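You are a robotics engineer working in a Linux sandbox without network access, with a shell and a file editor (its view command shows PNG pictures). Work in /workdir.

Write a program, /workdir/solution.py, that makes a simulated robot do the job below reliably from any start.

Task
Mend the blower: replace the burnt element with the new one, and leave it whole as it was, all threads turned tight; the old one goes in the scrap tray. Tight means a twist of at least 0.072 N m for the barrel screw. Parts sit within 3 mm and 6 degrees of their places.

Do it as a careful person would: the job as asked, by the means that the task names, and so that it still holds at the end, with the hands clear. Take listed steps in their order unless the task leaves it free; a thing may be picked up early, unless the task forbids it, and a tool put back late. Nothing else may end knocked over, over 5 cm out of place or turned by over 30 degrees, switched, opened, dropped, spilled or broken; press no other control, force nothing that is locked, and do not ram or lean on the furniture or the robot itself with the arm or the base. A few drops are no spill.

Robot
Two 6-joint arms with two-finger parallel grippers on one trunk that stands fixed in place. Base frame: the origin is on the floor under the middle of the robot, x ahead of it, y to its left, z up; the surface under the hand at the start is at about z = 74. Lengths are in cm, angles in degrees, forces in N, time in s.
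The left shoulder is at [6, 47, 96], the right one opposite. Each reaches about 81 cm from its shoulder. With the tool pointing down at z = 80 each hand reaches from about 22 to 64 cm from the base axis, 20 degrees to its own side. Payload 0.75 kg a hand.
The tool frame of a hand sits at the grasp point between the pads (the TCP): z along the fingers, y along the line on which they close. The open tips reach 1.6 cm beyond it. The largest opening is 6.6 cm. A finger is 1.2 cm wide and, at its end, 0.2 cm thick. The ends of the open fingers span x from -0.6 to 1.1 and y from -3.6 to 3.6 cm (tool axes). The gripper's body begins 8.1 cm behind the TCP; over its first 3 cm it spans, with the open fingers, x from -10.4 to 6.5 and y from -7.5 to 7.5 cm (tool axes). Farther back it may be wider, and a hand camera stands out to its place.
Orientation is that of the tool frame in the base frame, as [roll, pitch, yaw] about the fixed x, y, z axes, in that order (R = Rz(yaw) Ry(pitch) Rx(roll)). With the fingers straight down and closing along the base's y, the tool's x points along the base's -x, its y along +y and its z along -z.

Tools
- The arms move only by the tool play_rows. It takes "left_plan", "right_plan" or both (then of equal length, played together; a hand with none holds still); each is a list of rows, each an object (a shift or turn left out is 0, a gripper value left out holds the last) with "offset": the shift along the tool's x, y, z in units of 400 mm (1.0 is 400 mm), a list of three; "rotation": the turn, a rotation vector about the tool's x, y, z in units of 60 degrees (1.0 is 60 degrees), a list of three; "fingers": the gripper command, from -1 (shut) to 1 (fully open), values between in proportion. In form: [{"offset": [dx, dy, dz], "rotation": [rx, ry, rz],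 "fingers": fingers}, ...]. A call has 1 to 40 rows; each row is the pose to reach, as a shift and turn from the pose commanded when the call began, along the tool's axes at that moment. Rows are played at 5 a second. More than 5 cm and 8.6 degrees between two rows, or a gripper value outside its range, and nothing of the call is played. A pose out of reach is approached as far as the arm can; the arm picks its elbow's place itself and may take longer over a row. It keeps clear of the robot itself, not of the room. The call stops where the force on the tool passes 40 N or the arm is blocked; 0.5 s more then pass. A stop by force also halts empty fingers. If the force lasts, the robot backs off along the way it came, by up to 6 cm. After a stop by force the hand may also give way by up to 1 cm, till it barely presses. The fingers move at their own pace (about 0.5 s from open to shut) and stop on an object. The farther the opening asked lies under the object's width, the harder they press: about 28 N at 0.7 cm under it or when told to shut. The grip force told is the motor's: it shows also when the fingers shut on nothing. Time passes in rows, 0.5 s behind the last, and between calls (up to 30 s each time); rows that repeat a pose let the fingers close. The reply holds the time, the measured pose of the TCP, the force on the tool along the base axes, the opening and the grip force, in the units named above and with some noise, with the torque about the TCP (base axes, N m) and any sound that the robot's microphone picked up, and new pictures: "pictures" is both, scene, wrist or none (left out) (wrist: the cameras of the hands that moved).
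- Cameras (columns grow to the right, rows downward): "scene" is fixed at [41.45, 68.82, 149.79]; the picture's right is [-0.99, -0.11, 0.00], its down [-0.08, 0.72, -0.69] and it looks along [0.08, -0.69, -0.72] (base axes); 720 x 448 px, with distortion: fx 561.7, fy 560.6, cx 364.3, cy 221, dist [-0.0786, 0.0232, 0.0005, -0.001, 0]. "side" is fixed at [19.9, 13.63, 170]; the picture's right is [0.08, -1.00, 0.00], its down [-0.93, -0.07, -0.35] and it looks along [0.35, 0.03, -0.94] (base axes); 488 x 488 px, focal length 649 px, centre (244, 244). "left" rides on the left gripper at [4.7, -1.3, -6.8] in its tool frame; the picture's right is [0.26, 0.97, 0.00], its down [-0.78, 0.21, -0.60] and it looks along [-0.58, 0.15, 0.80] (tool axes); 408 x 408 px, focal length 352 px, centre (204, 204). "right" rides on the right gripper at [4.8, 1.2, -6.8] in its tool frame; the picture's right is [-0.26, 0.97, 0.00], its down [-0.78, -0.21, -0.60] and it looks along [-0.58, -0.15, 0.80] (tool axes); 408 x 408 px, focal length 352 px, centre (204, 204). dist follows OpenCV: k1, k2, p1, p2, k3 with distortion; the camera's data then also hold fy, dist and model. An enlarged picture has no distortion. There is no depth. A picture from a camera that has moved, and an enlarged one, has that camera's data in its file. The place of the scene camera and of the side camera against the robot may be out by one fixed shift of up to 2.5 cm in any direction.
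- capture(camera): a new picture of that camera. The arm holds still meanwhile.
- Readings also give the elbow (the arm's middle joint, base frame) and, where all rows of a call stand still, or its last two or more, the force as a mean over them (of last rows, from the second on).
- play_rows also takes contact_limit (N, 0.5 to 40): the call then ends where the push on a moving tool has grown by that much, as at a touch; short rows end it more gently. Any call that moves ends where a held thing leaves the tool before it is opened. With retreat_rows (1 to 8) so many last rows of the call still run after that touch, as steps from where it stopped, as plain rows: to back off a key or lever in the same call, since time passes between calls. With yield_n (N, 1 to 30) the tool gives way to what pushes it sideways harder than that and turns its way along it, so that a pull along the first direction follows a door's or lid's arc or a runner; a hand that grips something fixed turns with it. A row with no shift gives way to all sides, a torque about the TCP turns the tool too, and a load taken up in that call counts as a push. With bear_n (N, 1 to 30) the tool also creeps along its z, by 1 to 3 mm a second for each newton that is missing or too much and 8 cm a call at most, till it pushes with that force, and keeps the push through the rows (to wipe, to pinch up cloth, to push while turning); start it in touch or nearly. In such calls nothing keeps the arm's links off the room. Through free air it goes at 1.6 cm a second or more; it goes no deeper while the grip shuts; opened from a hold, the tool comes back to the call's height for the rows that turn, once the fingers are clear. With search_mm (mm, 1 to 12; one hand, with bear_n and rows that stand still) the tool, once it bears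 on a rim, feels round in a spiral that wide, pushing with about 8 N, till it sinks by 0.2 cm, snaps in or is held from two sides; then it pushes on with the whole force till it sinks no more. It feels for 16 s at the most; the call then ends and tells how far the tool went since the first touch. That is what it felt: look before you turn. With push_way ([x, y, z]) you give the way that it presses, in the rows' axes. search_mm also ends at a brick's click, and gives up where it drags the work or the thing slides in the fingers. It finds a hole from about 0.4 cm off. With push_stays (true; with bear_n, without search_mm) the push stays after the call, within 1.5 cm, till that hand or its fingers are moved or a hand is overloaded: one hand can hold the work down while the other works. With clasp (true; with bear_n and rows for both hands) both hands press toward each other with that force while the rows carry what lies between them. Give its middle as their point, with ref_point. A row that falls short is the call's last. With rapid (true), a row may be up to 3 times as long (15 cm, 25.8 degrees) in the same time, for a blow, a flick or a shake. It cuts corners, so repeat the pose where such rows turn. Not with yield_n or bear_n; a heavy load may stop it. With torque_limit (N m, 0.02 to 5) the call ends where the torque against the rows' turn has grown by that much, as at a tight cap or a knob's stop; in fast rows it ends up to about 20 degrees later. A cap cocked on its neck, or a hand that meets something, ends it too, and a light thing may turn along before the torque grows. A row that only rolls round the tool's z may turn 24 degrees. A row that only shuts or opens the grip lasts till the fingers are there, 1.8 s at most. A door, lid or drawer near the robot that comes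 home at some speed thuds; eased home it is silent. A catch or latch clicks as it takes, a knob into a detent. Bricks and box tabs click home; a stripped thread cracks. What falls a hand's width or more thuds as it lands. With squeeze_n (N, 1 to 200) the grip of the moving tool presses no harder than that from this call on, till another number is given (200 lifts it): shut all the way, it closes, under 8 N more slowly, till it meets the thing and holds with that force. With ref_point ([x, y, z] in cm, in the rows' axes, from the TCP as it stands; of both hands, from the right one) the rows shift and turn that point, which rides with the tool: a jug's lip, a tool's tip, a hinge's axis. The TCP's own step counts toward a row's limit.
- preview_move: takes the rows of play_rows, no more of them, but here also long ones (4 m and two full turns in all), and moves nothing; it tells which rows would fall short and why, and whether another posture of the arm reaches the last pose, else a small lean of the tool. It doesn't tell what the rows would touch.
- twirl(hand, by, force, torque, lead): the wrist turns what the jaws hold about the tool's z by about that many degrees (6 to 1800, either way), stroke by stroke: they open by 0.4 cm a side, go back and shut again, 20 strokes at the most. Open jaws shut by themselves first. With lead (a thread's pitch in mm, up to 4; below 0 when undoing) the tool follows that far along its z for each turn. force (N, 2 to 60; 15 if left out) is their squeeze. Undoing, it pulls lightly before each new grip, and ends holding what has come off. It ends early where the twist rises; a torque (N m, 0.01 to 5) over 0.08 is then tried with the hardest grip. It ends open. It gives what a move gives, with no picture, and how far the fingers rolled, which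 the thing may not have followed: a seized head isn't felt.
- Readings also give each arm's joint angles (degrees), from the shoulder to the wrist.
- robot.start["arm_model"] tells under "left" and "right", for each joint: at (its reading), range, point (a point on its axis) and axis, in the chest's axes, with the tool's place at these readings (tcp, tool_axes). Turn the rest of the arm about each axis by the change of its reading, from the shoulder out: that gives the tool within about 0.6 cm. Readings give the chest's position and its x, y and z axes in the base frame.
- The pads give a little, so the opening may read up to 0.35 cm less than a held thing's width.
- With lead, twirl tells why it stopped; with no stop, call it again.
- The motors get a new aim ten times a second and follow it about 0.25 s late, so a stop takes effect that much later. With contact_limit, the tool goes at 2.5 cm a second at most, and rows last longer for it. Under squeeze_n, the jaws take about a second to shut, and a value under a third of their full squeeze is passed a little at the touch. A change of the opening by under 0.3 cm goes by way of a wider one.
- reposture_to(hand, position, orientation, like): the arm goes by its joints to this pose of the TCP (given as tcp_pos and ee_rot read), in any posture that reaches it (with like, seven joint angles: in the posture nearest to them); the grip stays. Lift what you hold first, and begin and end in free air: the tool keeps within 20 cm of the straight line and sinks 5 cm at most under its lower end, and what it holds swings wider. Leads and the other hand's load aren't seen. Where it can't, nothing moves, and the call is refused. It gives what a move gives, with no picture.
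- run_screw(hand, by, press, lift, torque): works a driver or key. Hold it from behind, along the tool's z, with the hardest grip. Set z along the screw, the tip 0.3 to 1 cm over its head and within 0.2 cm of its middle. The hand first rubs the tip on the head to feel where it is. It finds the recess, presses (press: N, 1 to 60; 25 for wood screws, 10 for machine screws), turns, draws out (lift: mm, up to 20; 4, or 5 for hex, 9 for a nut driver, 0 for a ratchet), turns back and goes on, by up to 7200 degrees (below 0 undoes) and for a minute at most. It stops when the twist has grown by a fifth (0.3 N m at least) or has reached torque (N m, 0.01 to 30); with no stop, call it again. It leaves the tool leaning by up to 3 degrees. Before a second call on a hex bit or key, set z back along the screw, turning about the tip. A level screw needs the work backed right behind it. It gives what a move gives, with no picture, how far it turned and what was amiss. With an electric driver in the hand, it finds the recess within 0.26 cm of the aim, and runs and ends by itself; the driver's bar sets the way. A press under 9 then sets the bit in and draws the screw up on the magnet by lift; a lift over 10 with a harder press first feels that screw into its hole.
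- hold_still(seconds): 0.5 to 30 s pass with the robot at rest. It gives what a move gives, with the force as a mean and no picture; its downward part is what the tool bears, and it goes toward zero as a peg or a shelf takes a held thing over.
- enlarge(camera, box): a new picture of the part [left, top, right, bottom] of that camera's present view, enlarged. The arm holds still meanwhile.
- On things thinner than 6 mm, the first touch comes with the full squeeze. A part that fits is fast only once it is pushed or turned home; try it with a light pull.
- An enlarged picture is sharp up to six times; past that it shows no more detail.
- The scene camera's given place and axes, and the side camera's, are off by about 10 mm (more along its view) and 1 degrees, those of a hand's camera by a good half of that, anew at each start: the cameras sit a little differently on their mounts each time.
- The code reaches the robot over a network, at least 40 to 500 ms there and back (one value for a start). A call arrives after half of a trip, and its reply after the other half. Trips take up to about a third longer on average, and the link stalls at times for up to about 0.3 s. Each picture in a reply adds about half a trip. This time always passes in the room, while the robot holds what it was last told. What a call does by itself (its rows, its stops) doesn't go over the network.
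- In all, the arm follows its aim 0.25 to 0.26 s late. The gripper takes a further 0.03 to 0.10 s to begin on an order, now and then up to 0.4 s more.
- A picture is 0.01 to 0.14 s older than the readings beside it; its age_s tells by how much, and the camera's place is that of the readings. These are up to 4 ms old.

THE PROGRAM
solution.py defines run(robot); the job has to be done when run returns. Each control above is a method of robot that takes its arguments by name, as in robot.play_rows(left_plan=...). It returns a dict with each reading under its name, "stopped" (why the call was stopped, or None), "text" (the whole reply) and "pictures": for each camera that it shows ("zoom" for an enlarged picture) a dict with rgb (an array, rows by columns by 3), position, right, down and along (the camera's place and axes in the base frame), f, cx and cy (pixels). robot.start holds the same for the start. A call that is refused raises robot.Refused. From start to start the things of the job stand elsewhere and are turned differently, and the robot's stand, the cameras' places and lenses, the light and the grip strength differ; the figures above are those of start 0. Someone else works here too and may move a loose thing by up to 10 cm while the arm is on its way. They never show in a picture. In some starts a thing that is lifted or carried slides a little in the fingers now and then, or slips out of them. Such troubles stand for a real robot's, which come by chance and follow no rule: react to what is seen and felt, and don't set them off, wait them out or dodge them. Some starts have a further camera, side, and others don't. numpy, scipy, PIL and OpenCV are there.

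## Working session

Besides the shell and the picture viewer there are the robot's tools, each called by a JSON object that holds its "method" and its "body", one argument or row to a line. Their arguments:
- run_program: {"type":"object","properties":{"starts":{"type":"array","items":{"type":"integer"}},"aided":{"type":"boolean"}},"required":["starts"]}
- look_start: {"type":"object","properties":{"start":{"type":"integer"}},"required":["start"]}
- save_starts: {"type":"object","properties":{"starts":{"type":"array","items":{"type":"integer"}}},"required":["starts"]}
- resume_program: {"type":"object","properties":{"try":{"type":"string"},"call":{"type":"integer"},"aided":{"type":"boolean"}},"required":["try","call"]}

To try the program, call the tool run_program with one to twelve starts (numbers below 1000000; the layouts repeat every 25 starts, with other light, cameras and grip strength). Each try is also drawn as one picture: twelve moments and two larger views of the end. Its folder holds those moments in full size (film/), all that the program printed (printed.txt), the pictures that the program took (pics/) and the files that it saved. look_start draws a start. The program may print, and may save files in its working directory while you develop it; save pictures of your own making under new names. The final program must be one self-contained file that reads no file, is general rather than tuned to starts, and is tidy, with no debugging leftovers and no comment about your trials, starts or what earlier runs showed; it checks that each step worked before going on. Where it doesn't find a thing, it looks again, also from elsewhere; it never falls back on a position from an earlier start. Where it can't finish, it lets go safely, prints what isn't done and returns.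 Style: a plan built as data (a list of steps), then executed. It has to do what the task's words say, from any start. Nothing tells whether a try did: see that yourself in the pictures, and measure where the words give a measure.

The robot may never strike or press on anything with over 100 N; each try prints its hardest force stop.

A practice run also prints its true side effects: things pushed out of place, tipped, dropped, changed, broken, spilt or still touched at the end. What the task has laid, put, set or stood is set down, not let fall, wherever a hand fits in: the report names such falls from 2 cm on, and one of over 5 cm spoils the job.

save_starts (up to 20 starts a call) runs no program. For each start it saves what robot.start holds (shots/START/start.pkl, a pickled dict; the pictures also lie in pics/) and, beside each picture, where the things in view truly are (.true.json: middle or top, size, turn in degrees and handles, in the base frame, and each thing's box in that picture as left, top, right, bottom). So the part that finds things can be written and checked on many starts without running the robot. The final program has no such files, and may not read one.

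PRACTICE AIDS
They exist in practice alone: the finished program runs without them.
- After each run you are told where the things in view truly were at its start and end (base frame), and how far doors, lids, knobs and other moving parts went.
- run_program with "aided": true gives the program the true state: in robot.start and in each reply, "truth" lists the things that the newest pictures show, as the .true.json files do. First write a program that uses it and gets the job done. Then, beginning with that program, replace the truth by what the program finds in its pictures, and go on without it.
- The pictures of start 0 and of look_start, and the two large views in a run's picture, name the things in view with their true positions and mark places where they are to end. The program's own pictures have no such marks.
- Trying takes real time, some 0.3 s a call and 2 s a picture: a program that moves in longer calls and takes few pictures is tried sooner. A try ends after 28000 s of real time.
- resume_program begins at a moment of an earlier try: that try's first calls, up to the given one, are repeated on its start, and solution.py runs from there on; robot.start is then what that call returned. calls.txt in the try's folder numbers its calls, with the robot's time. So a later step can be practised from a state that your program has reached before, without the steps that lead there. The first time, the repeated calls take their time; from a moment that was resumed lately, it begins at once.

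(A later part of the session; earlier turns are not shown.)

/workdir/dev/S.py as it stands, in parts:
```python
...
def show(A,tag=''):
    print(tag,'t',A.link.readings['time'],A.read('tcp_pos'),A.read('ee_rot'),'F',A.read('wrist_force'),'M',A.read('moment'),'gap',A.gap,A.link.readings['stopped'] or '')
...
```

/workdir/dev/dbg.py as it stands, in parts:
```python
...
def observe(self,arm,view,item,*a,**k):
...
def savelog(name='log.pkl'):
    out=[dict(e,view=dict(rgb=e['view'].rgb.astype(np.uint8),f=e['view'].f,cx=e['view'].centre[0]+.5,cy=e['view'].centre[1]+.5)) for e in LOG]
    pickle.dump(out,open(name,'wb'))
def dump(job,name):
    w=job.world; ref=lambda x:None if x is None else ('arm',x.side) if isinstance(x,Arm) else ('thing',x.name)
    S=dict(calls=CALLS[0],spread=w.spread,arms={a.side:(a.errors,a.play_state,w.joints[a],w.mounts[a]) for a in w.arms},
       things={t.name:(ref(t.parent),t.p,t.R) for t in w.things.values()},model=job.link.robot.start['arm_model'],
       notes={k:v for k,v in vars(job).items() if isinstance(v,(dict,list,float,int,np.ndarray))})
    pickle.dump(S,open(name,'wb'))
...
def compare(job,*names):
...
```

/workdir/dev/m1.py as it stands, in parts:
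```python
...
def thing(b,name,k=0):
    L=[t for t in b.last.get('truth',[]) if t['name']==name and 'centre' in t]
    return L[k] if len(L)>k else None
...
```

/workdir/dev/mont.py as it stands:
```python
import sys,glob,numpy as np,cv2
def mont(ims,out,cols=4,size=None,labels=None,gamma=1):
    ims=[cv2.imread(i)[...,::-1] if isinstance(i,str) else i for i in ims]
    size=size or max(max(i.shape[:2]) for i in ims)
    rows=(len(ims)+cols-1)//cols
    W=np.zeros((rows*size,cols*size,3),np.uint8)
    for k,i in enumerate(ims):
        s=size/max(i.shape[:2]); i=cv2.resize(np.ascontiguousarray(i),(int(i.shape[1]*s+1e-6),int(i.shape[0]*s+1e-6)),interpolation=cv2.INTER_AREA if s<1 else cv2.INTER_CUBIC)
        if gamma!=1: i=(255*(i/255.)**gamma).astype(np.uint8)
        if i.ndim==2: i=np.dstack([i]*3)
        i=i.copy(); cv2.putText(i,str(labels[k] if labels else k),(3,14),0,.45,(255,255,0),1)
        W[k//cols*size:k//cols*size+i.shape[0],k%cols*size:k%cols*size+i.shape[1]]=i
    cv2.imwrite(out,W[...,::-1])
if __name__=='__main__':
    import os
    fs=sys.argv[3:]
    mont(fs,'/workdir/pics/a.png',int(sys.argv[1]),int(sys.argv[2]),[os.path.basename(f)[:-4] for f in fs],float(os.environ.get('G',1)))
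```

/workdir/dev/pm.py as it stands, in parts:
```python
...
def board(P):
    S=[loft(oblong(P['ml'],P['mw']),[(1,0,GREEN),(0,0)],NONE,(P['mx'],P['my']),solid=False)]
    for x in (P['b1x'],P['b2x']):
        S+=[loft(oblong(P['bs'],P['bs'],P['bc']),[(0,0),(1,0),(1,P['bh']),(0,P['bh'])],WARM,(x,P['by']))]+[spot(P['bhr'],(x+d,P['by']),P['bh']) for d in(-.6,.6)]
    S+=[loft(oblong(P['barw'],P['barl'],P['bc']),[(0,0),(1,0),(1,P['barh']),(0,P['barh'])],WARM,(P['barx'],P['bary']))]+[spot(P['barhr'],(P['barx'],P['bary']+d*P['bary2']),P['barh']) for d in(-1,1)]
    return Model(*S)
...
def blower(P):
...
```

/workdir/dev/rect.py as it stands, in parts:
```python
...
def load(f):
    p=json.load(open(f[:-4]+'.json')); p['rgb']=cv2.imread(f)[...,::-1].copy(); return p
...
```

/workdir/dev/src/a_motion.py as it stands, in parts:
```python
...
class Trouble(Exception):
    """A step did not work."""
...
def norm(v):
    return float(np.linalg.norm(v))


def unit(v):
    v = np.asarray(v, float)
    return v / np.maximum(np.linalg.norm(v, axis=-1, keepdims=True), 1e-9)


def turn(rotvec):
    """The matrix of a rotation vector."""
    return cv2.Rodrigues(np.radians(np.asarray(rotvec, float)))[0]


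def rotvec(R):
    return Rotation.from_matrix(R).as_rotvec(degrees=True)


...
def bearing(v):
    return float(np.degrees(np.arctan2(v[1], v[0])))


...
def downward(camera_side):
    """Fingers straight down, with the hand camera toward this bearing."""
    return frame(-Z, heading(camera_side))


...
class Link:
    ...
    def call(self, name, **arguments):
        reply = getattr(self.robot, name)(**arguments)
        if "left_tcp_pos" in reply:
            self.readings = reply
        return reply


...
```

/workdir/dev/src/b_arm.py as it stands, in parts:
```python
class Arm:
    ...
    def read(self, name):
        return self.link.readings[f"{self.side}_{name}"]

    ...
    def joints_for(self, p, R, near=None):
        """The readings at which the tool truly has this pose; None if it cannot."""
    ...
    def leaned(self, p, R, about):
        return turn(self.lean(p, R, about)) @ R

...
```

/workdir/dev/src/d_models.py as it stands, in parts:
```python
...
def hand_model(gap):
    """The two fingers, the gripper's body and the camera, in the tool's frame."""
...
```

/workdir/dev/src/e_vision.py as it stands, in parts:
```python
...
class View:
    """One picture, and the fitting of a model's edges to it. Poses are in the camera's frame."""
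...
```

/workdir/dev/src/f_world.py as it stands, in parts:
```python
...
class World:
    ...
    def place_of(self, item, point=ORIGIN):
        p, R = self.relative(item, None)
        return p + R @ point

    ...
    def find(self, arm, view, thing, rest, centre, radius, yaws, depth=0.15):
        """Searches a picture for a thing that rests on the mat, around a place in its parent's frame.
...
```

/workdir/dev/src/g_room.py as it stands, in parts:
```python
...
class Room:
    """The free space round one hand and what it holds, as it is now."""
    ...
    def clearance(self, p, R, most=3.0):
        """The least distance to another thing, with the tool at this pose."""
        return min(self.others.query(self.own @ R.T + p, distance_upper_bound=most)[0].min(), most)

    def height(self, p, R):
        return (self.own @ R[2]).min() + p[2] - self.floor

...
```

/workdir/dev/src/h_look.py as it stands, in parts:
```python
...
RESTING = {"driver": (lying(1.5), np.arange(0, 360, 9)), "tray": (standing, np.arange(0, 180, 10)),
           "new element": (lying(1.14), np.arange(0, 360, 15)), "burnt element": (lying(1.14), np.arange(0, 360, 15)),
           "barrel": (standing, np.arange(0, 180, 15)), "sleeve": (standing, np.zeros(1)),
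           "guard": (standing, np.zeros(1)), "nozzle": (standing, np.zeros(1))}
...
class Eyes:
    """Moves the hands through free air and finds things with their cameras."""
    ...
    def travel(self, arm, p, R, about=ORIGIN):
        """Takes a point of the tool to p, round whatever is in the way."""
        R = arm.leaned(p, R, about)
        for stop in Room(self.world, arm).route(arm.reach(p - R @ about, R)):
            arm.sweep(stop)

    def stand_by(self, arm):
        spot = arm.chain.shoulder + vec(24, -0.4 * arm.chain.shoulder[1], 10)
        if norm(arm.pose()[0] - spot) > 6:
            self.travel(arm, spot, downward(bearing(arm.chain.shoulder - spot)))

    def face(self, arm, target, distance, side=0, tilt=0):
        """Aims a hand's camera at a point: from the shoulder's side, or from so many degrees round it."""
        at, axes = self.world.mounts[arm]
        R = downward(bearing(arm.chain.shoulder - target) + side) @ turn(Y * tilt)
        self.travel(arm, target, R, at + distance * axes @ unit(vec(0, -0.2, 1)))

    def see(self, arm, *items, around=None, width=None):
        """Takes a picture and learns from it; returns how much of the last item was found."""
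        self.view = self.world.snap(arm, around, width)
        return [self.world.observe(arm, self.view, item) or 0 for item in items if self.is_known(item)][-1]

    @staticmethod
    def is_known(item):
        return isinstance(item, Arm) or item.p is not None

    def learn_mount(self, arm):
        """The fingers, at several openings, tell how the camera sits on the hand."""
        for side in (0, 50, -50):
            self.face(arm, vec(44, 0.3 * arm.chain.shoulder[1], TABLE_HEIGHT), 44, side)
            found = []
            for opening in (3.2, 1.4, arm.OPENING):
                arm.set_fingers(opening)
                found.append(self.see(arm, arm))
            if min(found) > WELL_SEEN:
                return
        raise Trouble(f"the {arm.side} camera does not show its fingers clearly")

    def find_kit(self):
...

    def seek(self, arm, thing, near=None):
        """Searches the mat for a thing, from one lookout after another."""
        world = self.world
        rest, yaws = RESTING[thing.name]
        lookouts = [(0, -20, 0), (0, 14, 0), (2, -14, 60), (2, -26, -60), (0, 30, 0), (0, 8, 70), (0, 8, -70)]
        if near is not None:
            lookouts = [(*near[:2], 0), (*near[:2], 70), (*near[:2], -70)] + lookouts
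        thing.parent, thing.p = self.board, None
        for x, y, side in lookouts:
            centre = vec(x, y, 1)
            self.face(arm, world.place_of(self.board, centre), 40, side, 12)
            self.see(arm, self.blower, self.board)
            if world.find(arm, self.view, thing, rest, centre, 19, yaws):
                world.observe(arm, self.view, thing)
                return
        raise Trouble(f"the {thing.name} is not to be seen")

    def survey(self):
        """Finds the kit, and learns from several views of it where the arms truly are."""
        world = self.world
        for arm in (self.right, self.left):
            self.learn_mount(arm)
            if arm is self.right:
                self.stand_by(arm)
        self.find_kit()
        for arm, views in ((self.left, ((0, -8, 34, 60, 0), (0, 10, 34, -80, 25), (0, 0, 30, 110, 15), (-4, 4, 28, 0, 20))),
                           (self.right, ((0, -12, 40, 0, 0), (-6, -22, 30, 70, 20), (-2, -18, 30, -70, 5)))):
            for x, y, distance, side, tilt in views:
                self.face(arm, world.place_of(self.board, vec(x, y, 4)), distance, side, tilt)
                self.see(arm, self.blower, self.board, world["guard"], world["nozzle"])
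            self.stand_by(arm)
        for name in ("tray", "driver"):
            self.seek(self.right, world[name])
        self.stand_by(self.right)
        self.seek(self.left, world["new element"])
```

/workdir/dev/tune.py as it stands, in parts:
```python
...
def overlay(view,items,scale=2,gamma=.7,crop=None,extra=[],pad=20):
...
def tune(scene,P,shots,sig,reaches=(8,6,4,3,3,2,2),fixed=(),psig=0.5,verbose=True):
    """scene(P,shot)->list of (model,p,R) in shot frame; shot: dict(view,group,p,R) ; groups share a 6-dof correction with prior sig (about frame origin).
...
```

```bash
cd /workdir; head -42 runs/050_start0/printed.txt | cut -c1-110; cat > dev/show.py <<'EOF'
# python3 dev/show.py run cols size call...   (overlay of logged views; no calls: all)
exec(open('/workdir/dev/tune.py').read())
run=glob.glob('/workdir/runs/%s*'%sys.argv[1])[0]; L=pickle.load(open(run+'/log.pkl','rb')); sel=sys.argv[4:]
def want(c): return not sel or any((int(s.split('-')[0])<=c<=int(s.split('-')[-1])) for s in sel)
ims=[];lab=[]
for e in L:
    if not want(e['call']): continue
    v=View(e['view']); names=[i[0] for i in e['items']]
    items=[(MODELS[n],*pr) for n,pr in e['all'].items() if n in names]; extra=[(MODELS[n],*pr) for n,pr in e['all'].items() if n not in names]
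    for side,(g,p,R) in zip(('left','right'),e['hands']): (items if side+' hand' in names else extra).append((hand_model(g),p,R))
    if os.environ.get('RAW'): items=items[:0]; ims.append(v.rgb.astype(np.uint8))
    else: ims.append(overlay(v,items,scale=int(sys.argv[3])/v.size.max(),extra=extra,gamma=.8))
    lab.append('%d %s '%(e['call'],e['arm'][0])+' '.join('%s%.0f'%(i[0][:3],100*i[5]) for i in e['items'] if i[5] is not None))
mont(ims,'/workdir/pics/a.png',int(sys.argv[2]),int(sys.argv[3]),lab)
EOF
python3 dev/show.py 050 5 400
```

```text
      obs 3 r right hand 0.98 d [ 0.14  0.18 -0.59] [-0.47 -0.2   0.18]
      obs 5 r right hand 0.99 d [-0.    0.01  0.  ] [0.05 0.   0.05]
      obs 7 r right hand 0.99 d [ 0.    0.   -0.01] [0.04 0.02 0.11]
      obs 11 l left hand 0.96 d [-0.19  0.22 -0.33] [-0.34 -0.34  0.43]
      obs 13 l left hand 0.94 d [-0.   -0.   -0.01] [ 0.02 -0.04 -0.  ]
      obs 15 l left hand 0.99 d [ 0.  0. -0.] [0.05 0.   0.09]
      obs 17 l blower 0.97 d [ 0.01 -0.01 -0.56] [1.6  1.38 0.03]
      obs 17 l board 0.93 d [-0.08 -0.11  0.06] [-0.06  0.05 -0.  ]
      obs 19 l blower 0.93 d [0.19 0.25 0.13] [ 0.2  -0.01  0.08]
      obs 19 l board 0.97 d [ 0.05 -0.02  0.03] [-0.06  0.08  0.14]
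      obs 19 l guard 0.82 d [-0.    0.    0.03] [0.02 0.01 0.04]
      obs 19 l nozzle 0.65 d [0.02 0.03 0.06] [-0.18  0.04  0.01]
      obs 21 l blower 0.97 d [ 0.16 -0.41  0.07] [-0.35 -0.22  0.05]
      obs 21 l board 0.99 d [ 0.03  0.03 -0.01] [ 0.28 -0.12  0.19]
      obs 21 l guard 0.83 d [-0.03 -0.02  0.01] [ 0.02 -0.05  0.01]
      obs 21 l nozzle 0.84 d [-0.01 -0.03  0.02] [ 0.16 -0.17  0.02]
      obs 24 l blower 0.97 d [-0.03  0.33  0.02] [ 0.18 -0.06 -0.01]
      obs 24 l board 0.96 d [ 0.01  0.   -0.02] [-0.12 -0.05 -0.04]
      obs 24 l guard 0.79 d [0.01 0.03 0.01] [ 0.04  0.02 -0.06]
      obs 24 l nozzle 0.90 d [ 0.01  0.02 -0.  ] [-0.02  0.03  0.01]
      obs 26 l blower 0.97 d [ 0.11 -0.13 -0.05] [-0.06 -0.13 -0.15]
      obs 26 l board 0.94 d [ 0.01  0.02 -0.01] [ 0.04  0.06 -0.08]
      obs 26 l guard 0.84 d [ 0.02 -0.03  0.03] [0.07 0.09 0.04]
      obs 26 l nozzle 0.64 d [ 0.   -0.02  0.02] [-0.08  0.04 -0.01]
      obs 29 r blower 0.80 d [-1.84  1.32  0.51] [ 1.17 -0.4   1.42]
      obs 29 r board 0.94 d [0.03 0.   0.01] [ 0.1  -0.22 -0.24]
      obs 29 r guard 0.88 d [ 0.   -0.01  0.02] [ 0.    0.04 -0.02]
      obs 29 r nozzle 0.55 d [-0.01 -0.    0.03] [-0.02  0.02 -0.03]
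      obs 31 r blower 0.92 d [-0.35 -0.14 -0.32] [-0.2   0.44  0.19]
      obs 31 r board 0.94 d [-0.03 -0.11  0.12] [-0.15  0.11 -0.31]
      obs 31 r guard 1.00 d [-0.01 -0.   -0.01] [ 0.01 -0.05  0.  ]
      obs 35 r blower 0.97 d [ 0.27 -0.12  0.01] [-0.05 -0.24 -0.25]
      obs 35 r board 1.00 d [-0.   -0.01  0.01] [ 0.03  0.21 -0.08]
      obs 38 r blower 0.81 d [-0.09  0.09 -0.03] [ 0.01 -0.    0.17]
      obs 38 r board 0.87 d [-0.04 -0.05  0.07] [-0.06  0.1  -0.05]
      obs 38 r tray 0.97 d [-0.    0.    0.18] [-0.24 -0.07 -0.02]
      obs 40 r blower 0.73 d [0.05 0.01 0.01] [ 0.   -0.02 -0.03]
      obs 40 r board 0.87 d [-0.01 -0.01  0.03] [-0.01  0.03 -0.01]
[40] 56.287113666534424 66.3
Traceback (most recent call last):
```

View /workdir/pics/a.png

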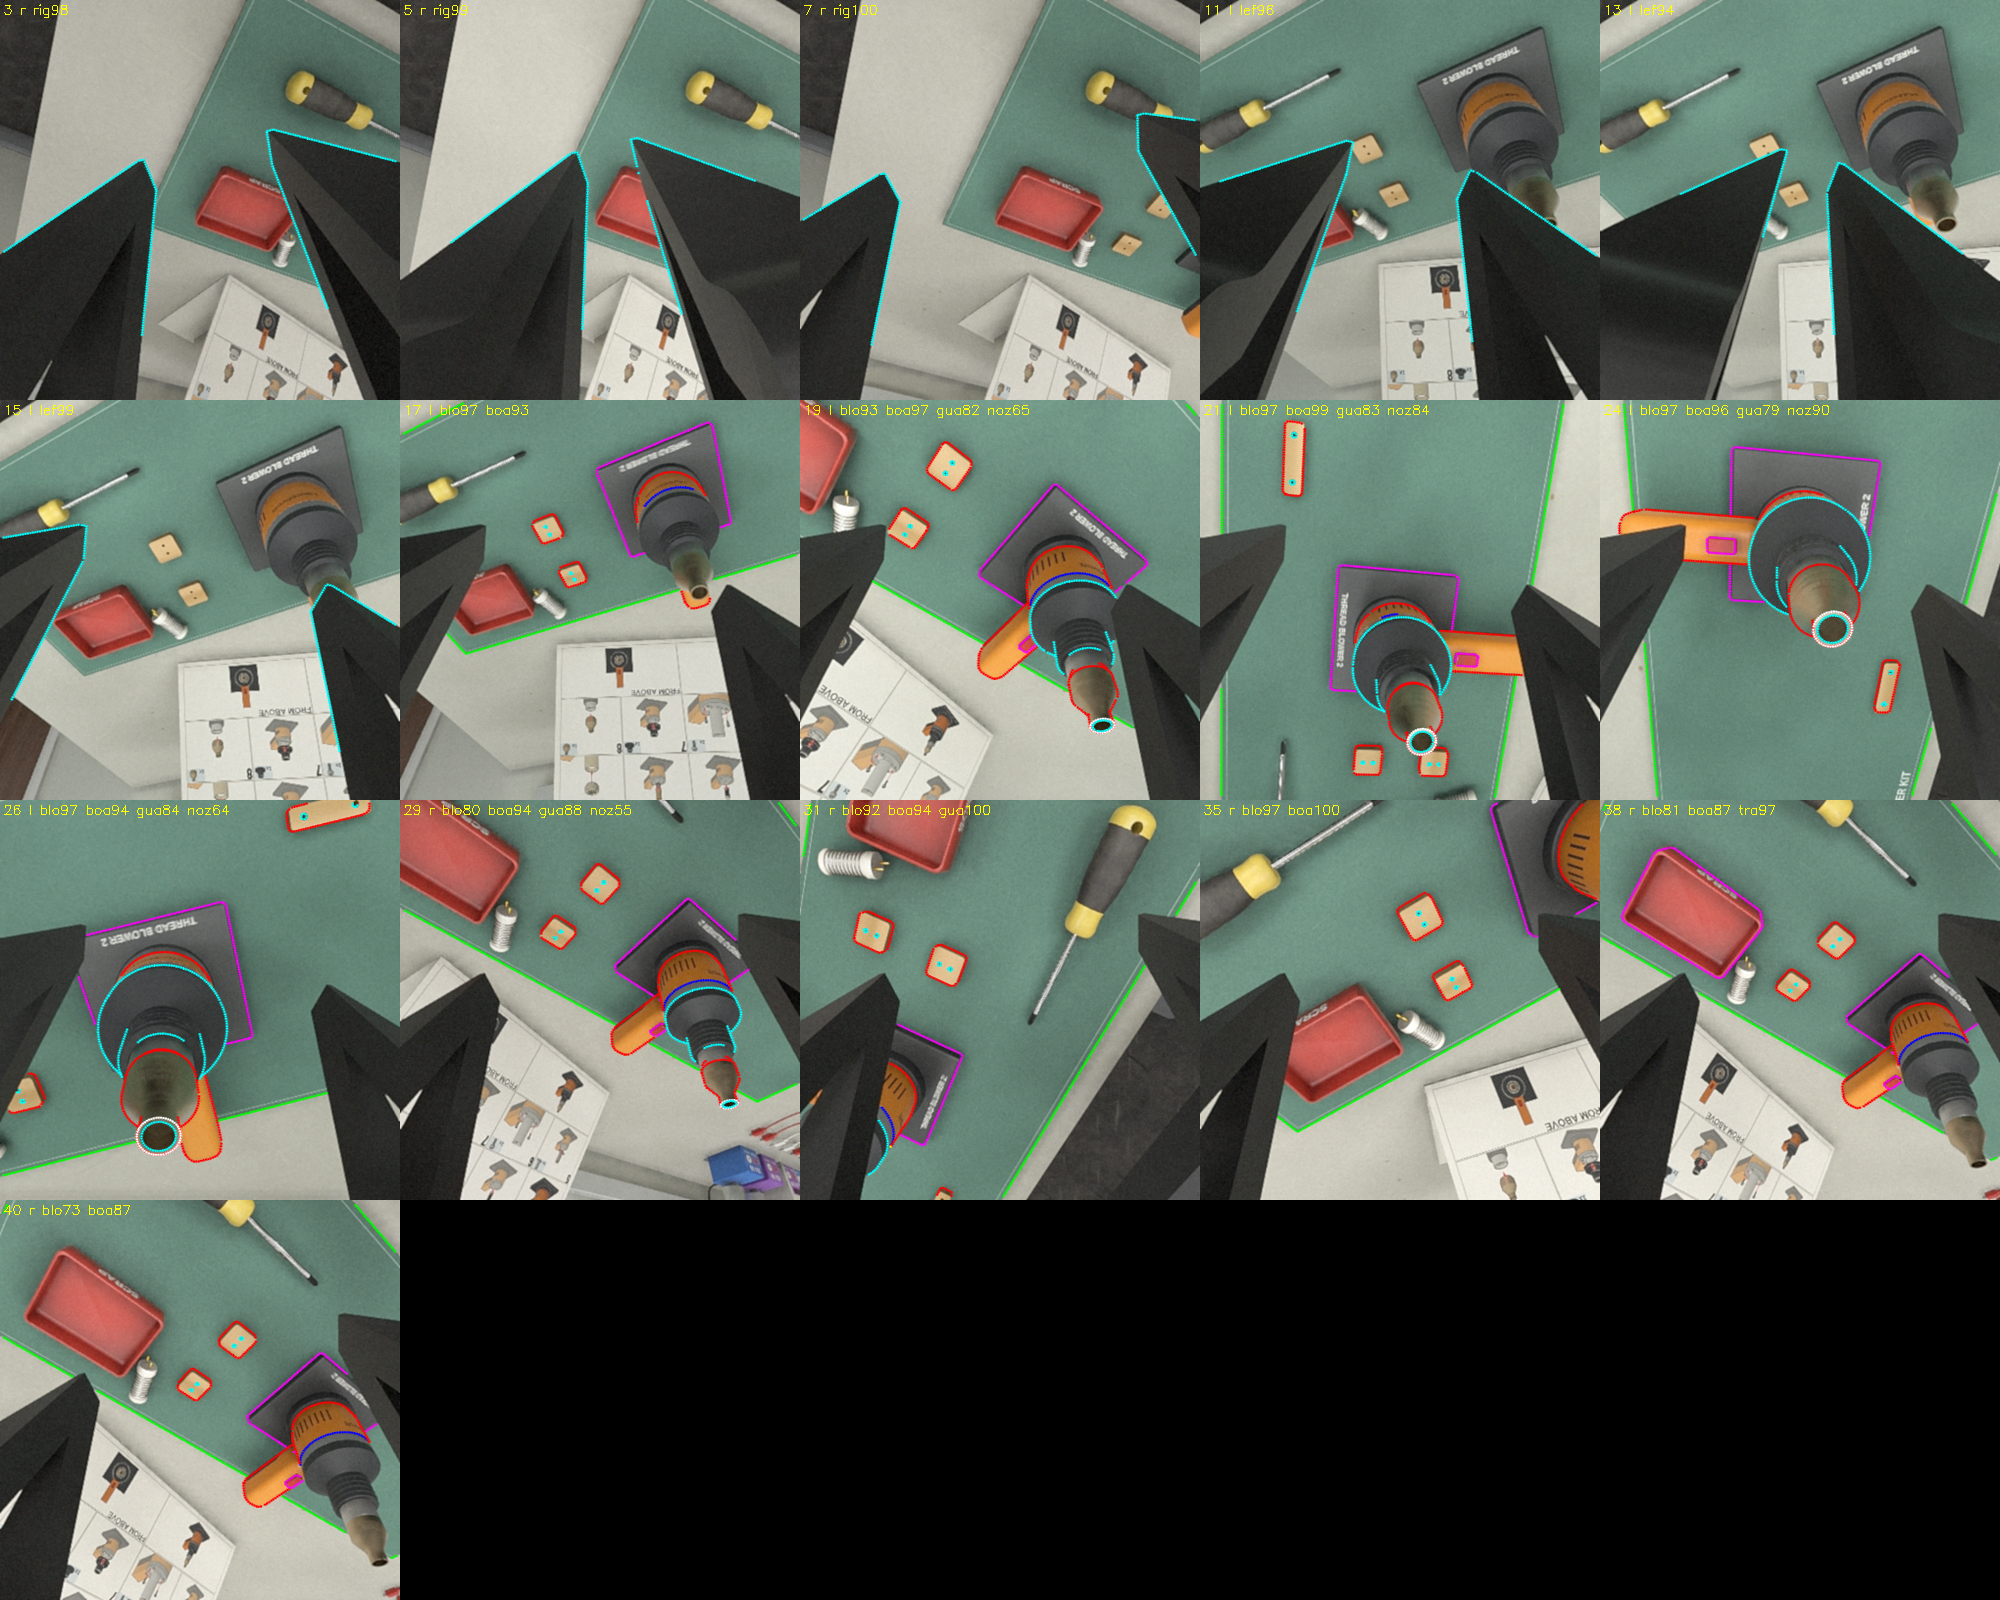

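```bash
cd /workdir; python3 - <<'EOF'
s=open('dev/src/h_look.py').read()
a=s.index("    def face("); b=s.index("    def see(")
s=s[:a]+'''    def face(self, arm, target, distance, side=0, tilt=0):
        """Aims a hand's camera at a point: from the shoulder's side, or from so many degrees round it."""
        at, axes = self.world.mounts[arm]
        sight = at + distance * axes @ unit(vec(0, -0.2, 1))
        room = Room(self.world, arm)
        for detour in (0, 30, -30, 60, -60, 100, -100):
            R = downward(bearing(arm.chain.shoulder - target) + side + detour) @ turn(Y * tilt)
            R = arm.leaned(target, R, sight)
            p = target - R @ sight
            if arm.joints_for(p, R) is not None and min(room.clearance(p, R), room.height(p, R)) > 1.5:
                return self.travel(arm, p, R)
        raise Trouble(f"the {arm.side} camera cannot be aimed at {np.round(target)}")

    def nearer_arm(self, target):
        """The free hand that is nearer to a point; the other one is taken out of its way."""
        free = [arm for arm in self.world.arms if self.held_by(arm) is None] or self.world.arms
        chosen = min(free, key=lambda arm: norm(arm.chain.shoulder - target))
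        self.stand_by(self.other(chosen))
        return chosen

    def other(self, arm):
        return self.right if arm is self.left else self.left

    def held_by(self, arm):
        return next((thing for thing in self.world.things.values() if thing.parent is arm), None)

'''+s[b:]
a=s.index("    def seek("); b=s.index("    def survey(")
s=s[:a]+'''    def seek(self, thing, near):
        """Searches the mat for a thing, from one lookout after another, the first ones near a place."""
        world = self.world
        rest, yaws = RESTING[thing.name]
        lookouts = [(*near[:2], 0), (*near[:2], 70), (0, 12, 0), (3, -18, -60), (-8, -22, 0), (0, 30, 0),
                    (6, 8, 80), (-8, 4, -70), (6, -32, 0)]
        thing.parent, thing.p = self.board, None
        for x, y, side in lookouts:
            centre = vec(x, y, 1)
            target = world.place_of(self.board, centre)
            arm = self.nearer_arm(target)
            try:
                self.face(arm, target, 38, side, 15)
            except Trouble:
                continue
            self.see(arm, self.blower, self.board)
            if world.find(arm, self.view, thing, rest, centre, 17, yaws):
                world.observe(arm, self.view, thing)
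                return
        raise Trouble(f"the {thing.name} is not to be seen")

'''+s[b:]
a=s.index("            self.stand_by(arm)\n        for name in")
s=s[:a]+'''            self.stand_by(arm)
        for name, near in (("tray", (4, -26)), ("driver", (-9, -24)), ("new element", (4, -14))):
            self.seek(world[name], near)
'''
open('dev/src/h_look.py','w').write(s)
EOF
cat > solution.py <<'EOF'
exec(open('/workdir/dev/S.py').read()); exec(open('/workdir/dev/dbg.py').read())
def run(robot):
    VERB[0]=1; t=time.time()
    job=Eyes(robot); w=job.world
    try:
        job.survey()
        for a in job.world.arms: print(a.errors[:6],a.errors[6:12]*100,a.errors[12:18],a.errors[18:])
        compare(job,'blower','nozzle','tray','driver','new element'); print(job.board.p,rotvec(job.board.R),job.blower.p)
        dump(job,'s0.pkl'); job.stand_by(job.left)
        for z,d,side,tilt in ((0,26,0,20),(0,24,90,20),(-3,18,-90,10),(2,15,30,-10),(6,15,-50,0),(9,14,120,-10),(-5,14,60,-15),(1,13,-130,-5),(2,22,-60,-25),(2,22,140,-25)):
            job.face(job.right,w.place_of(w['driver'],Z*z),d,side,tilt); job.see(job.right,job.board,w['driver'])
            if z>5: job.see(job.right,w['driver'],around=w.place_of(w['driver'],Z*10),width=4)
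        job.stand_by(job.right)
        for d,side,tilt in ((22,0,25),(15,0,10),(15,70,10),(14,-70,0),(14,130,20),(14,-130,20)):
            job.face(job.left,w.place_of(w['new element'],Z*2),d,side,tilt); job.see(job.left,job.board,w['tray'],w['new element']); job.see(job.left,w['new element'],around=w.place_of(w['new element'],Z*2.5),width=9)
    finally:
        savelog(); print(CALLS,time.time()-t,job.link.readings['time'])
EOF
```

```text
(no output)
```

{"method": "run_program", "body": {
  "starts": [0],
  "aided": true
}}

```text
start 0: the program crashed; ended at 132 s after 59 calls; force stops 0; side effects: none; picture: runs/051_start0/film.png
truly, at the start (base frame, cm): steel barrel middle [45.5, 24.0, 88.1], turned -90.0 degrees; heat guard middle [45.5, 24.0, 87.3], turned -90.0 degrees; new element middle [54.9, 2.4, 76.1], turned -71.0 degrees; nozzle middle [45.5, 24.0, 93.5], turned -90.0 degrees; scrap tray top [51.0, -6.0, 75.3], turned -90.0 degrees; cross screwdriver middle [34.0, 0.0, 76.4], turned 90.0 degrees; hand blower middle [49.2, 24.0, 79.8], turned -90.0 degrees; blower kit board middle [44.0, 24.0, 74.9], turned -90.0 degrees; scrap tray middle [51.0, -6.0, 76.3], turned -90.0 degrees
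truly, at the end (base frame, cm): steel barrel middle [45.5, 24.0, 88.1], turned -90.0 degrees; heat guard middle [45.5, 24.0, 87.3], turned -90.0 degrees; new element middle [54.9, 2.4, 76.1], turned -71.0 degrees; nozzle middle [45.5, 24.0, 93.5], turned -90.0 degrees; scrap tray top [51.0, -6.0, 75.3], turned -90.0 degrees; scrap tray middle [51.0, -6.0, 76.3], turned -90.0 degrees; cross screwdriver middle [34.0, 0.0, 76.4], turned 90.0 degrees; hand blower middle [49.2, 24.0, 79.8], turned -90.0 degrees; blower kit board middle [44.0, 24.0, 74.9], turned -90.0 degrees
[59] 115.29666209220886 131.7
Traceback (most recent call last):
  File "solution.py", line 6, in run
    job.survey()
    ~~~~~~~~~~^^
  File "/workdir/dev/src/h_look.py", line 146, in survey
    self.seek(world[name], near)
    ~~~~~~~~~^^^^^^^^^^^^^^^^^^^
  File "/workdir/dev/src/h_look.py", line 129, in seek
    raise Trouble(f"the {thing.name} is not to be seen")
<run_path>.Trouble: the driver is not to be seen
```

```bash
cd /workdir; python3 dev/show.py 051 6 330 40-200
```

```text
(no output)
```

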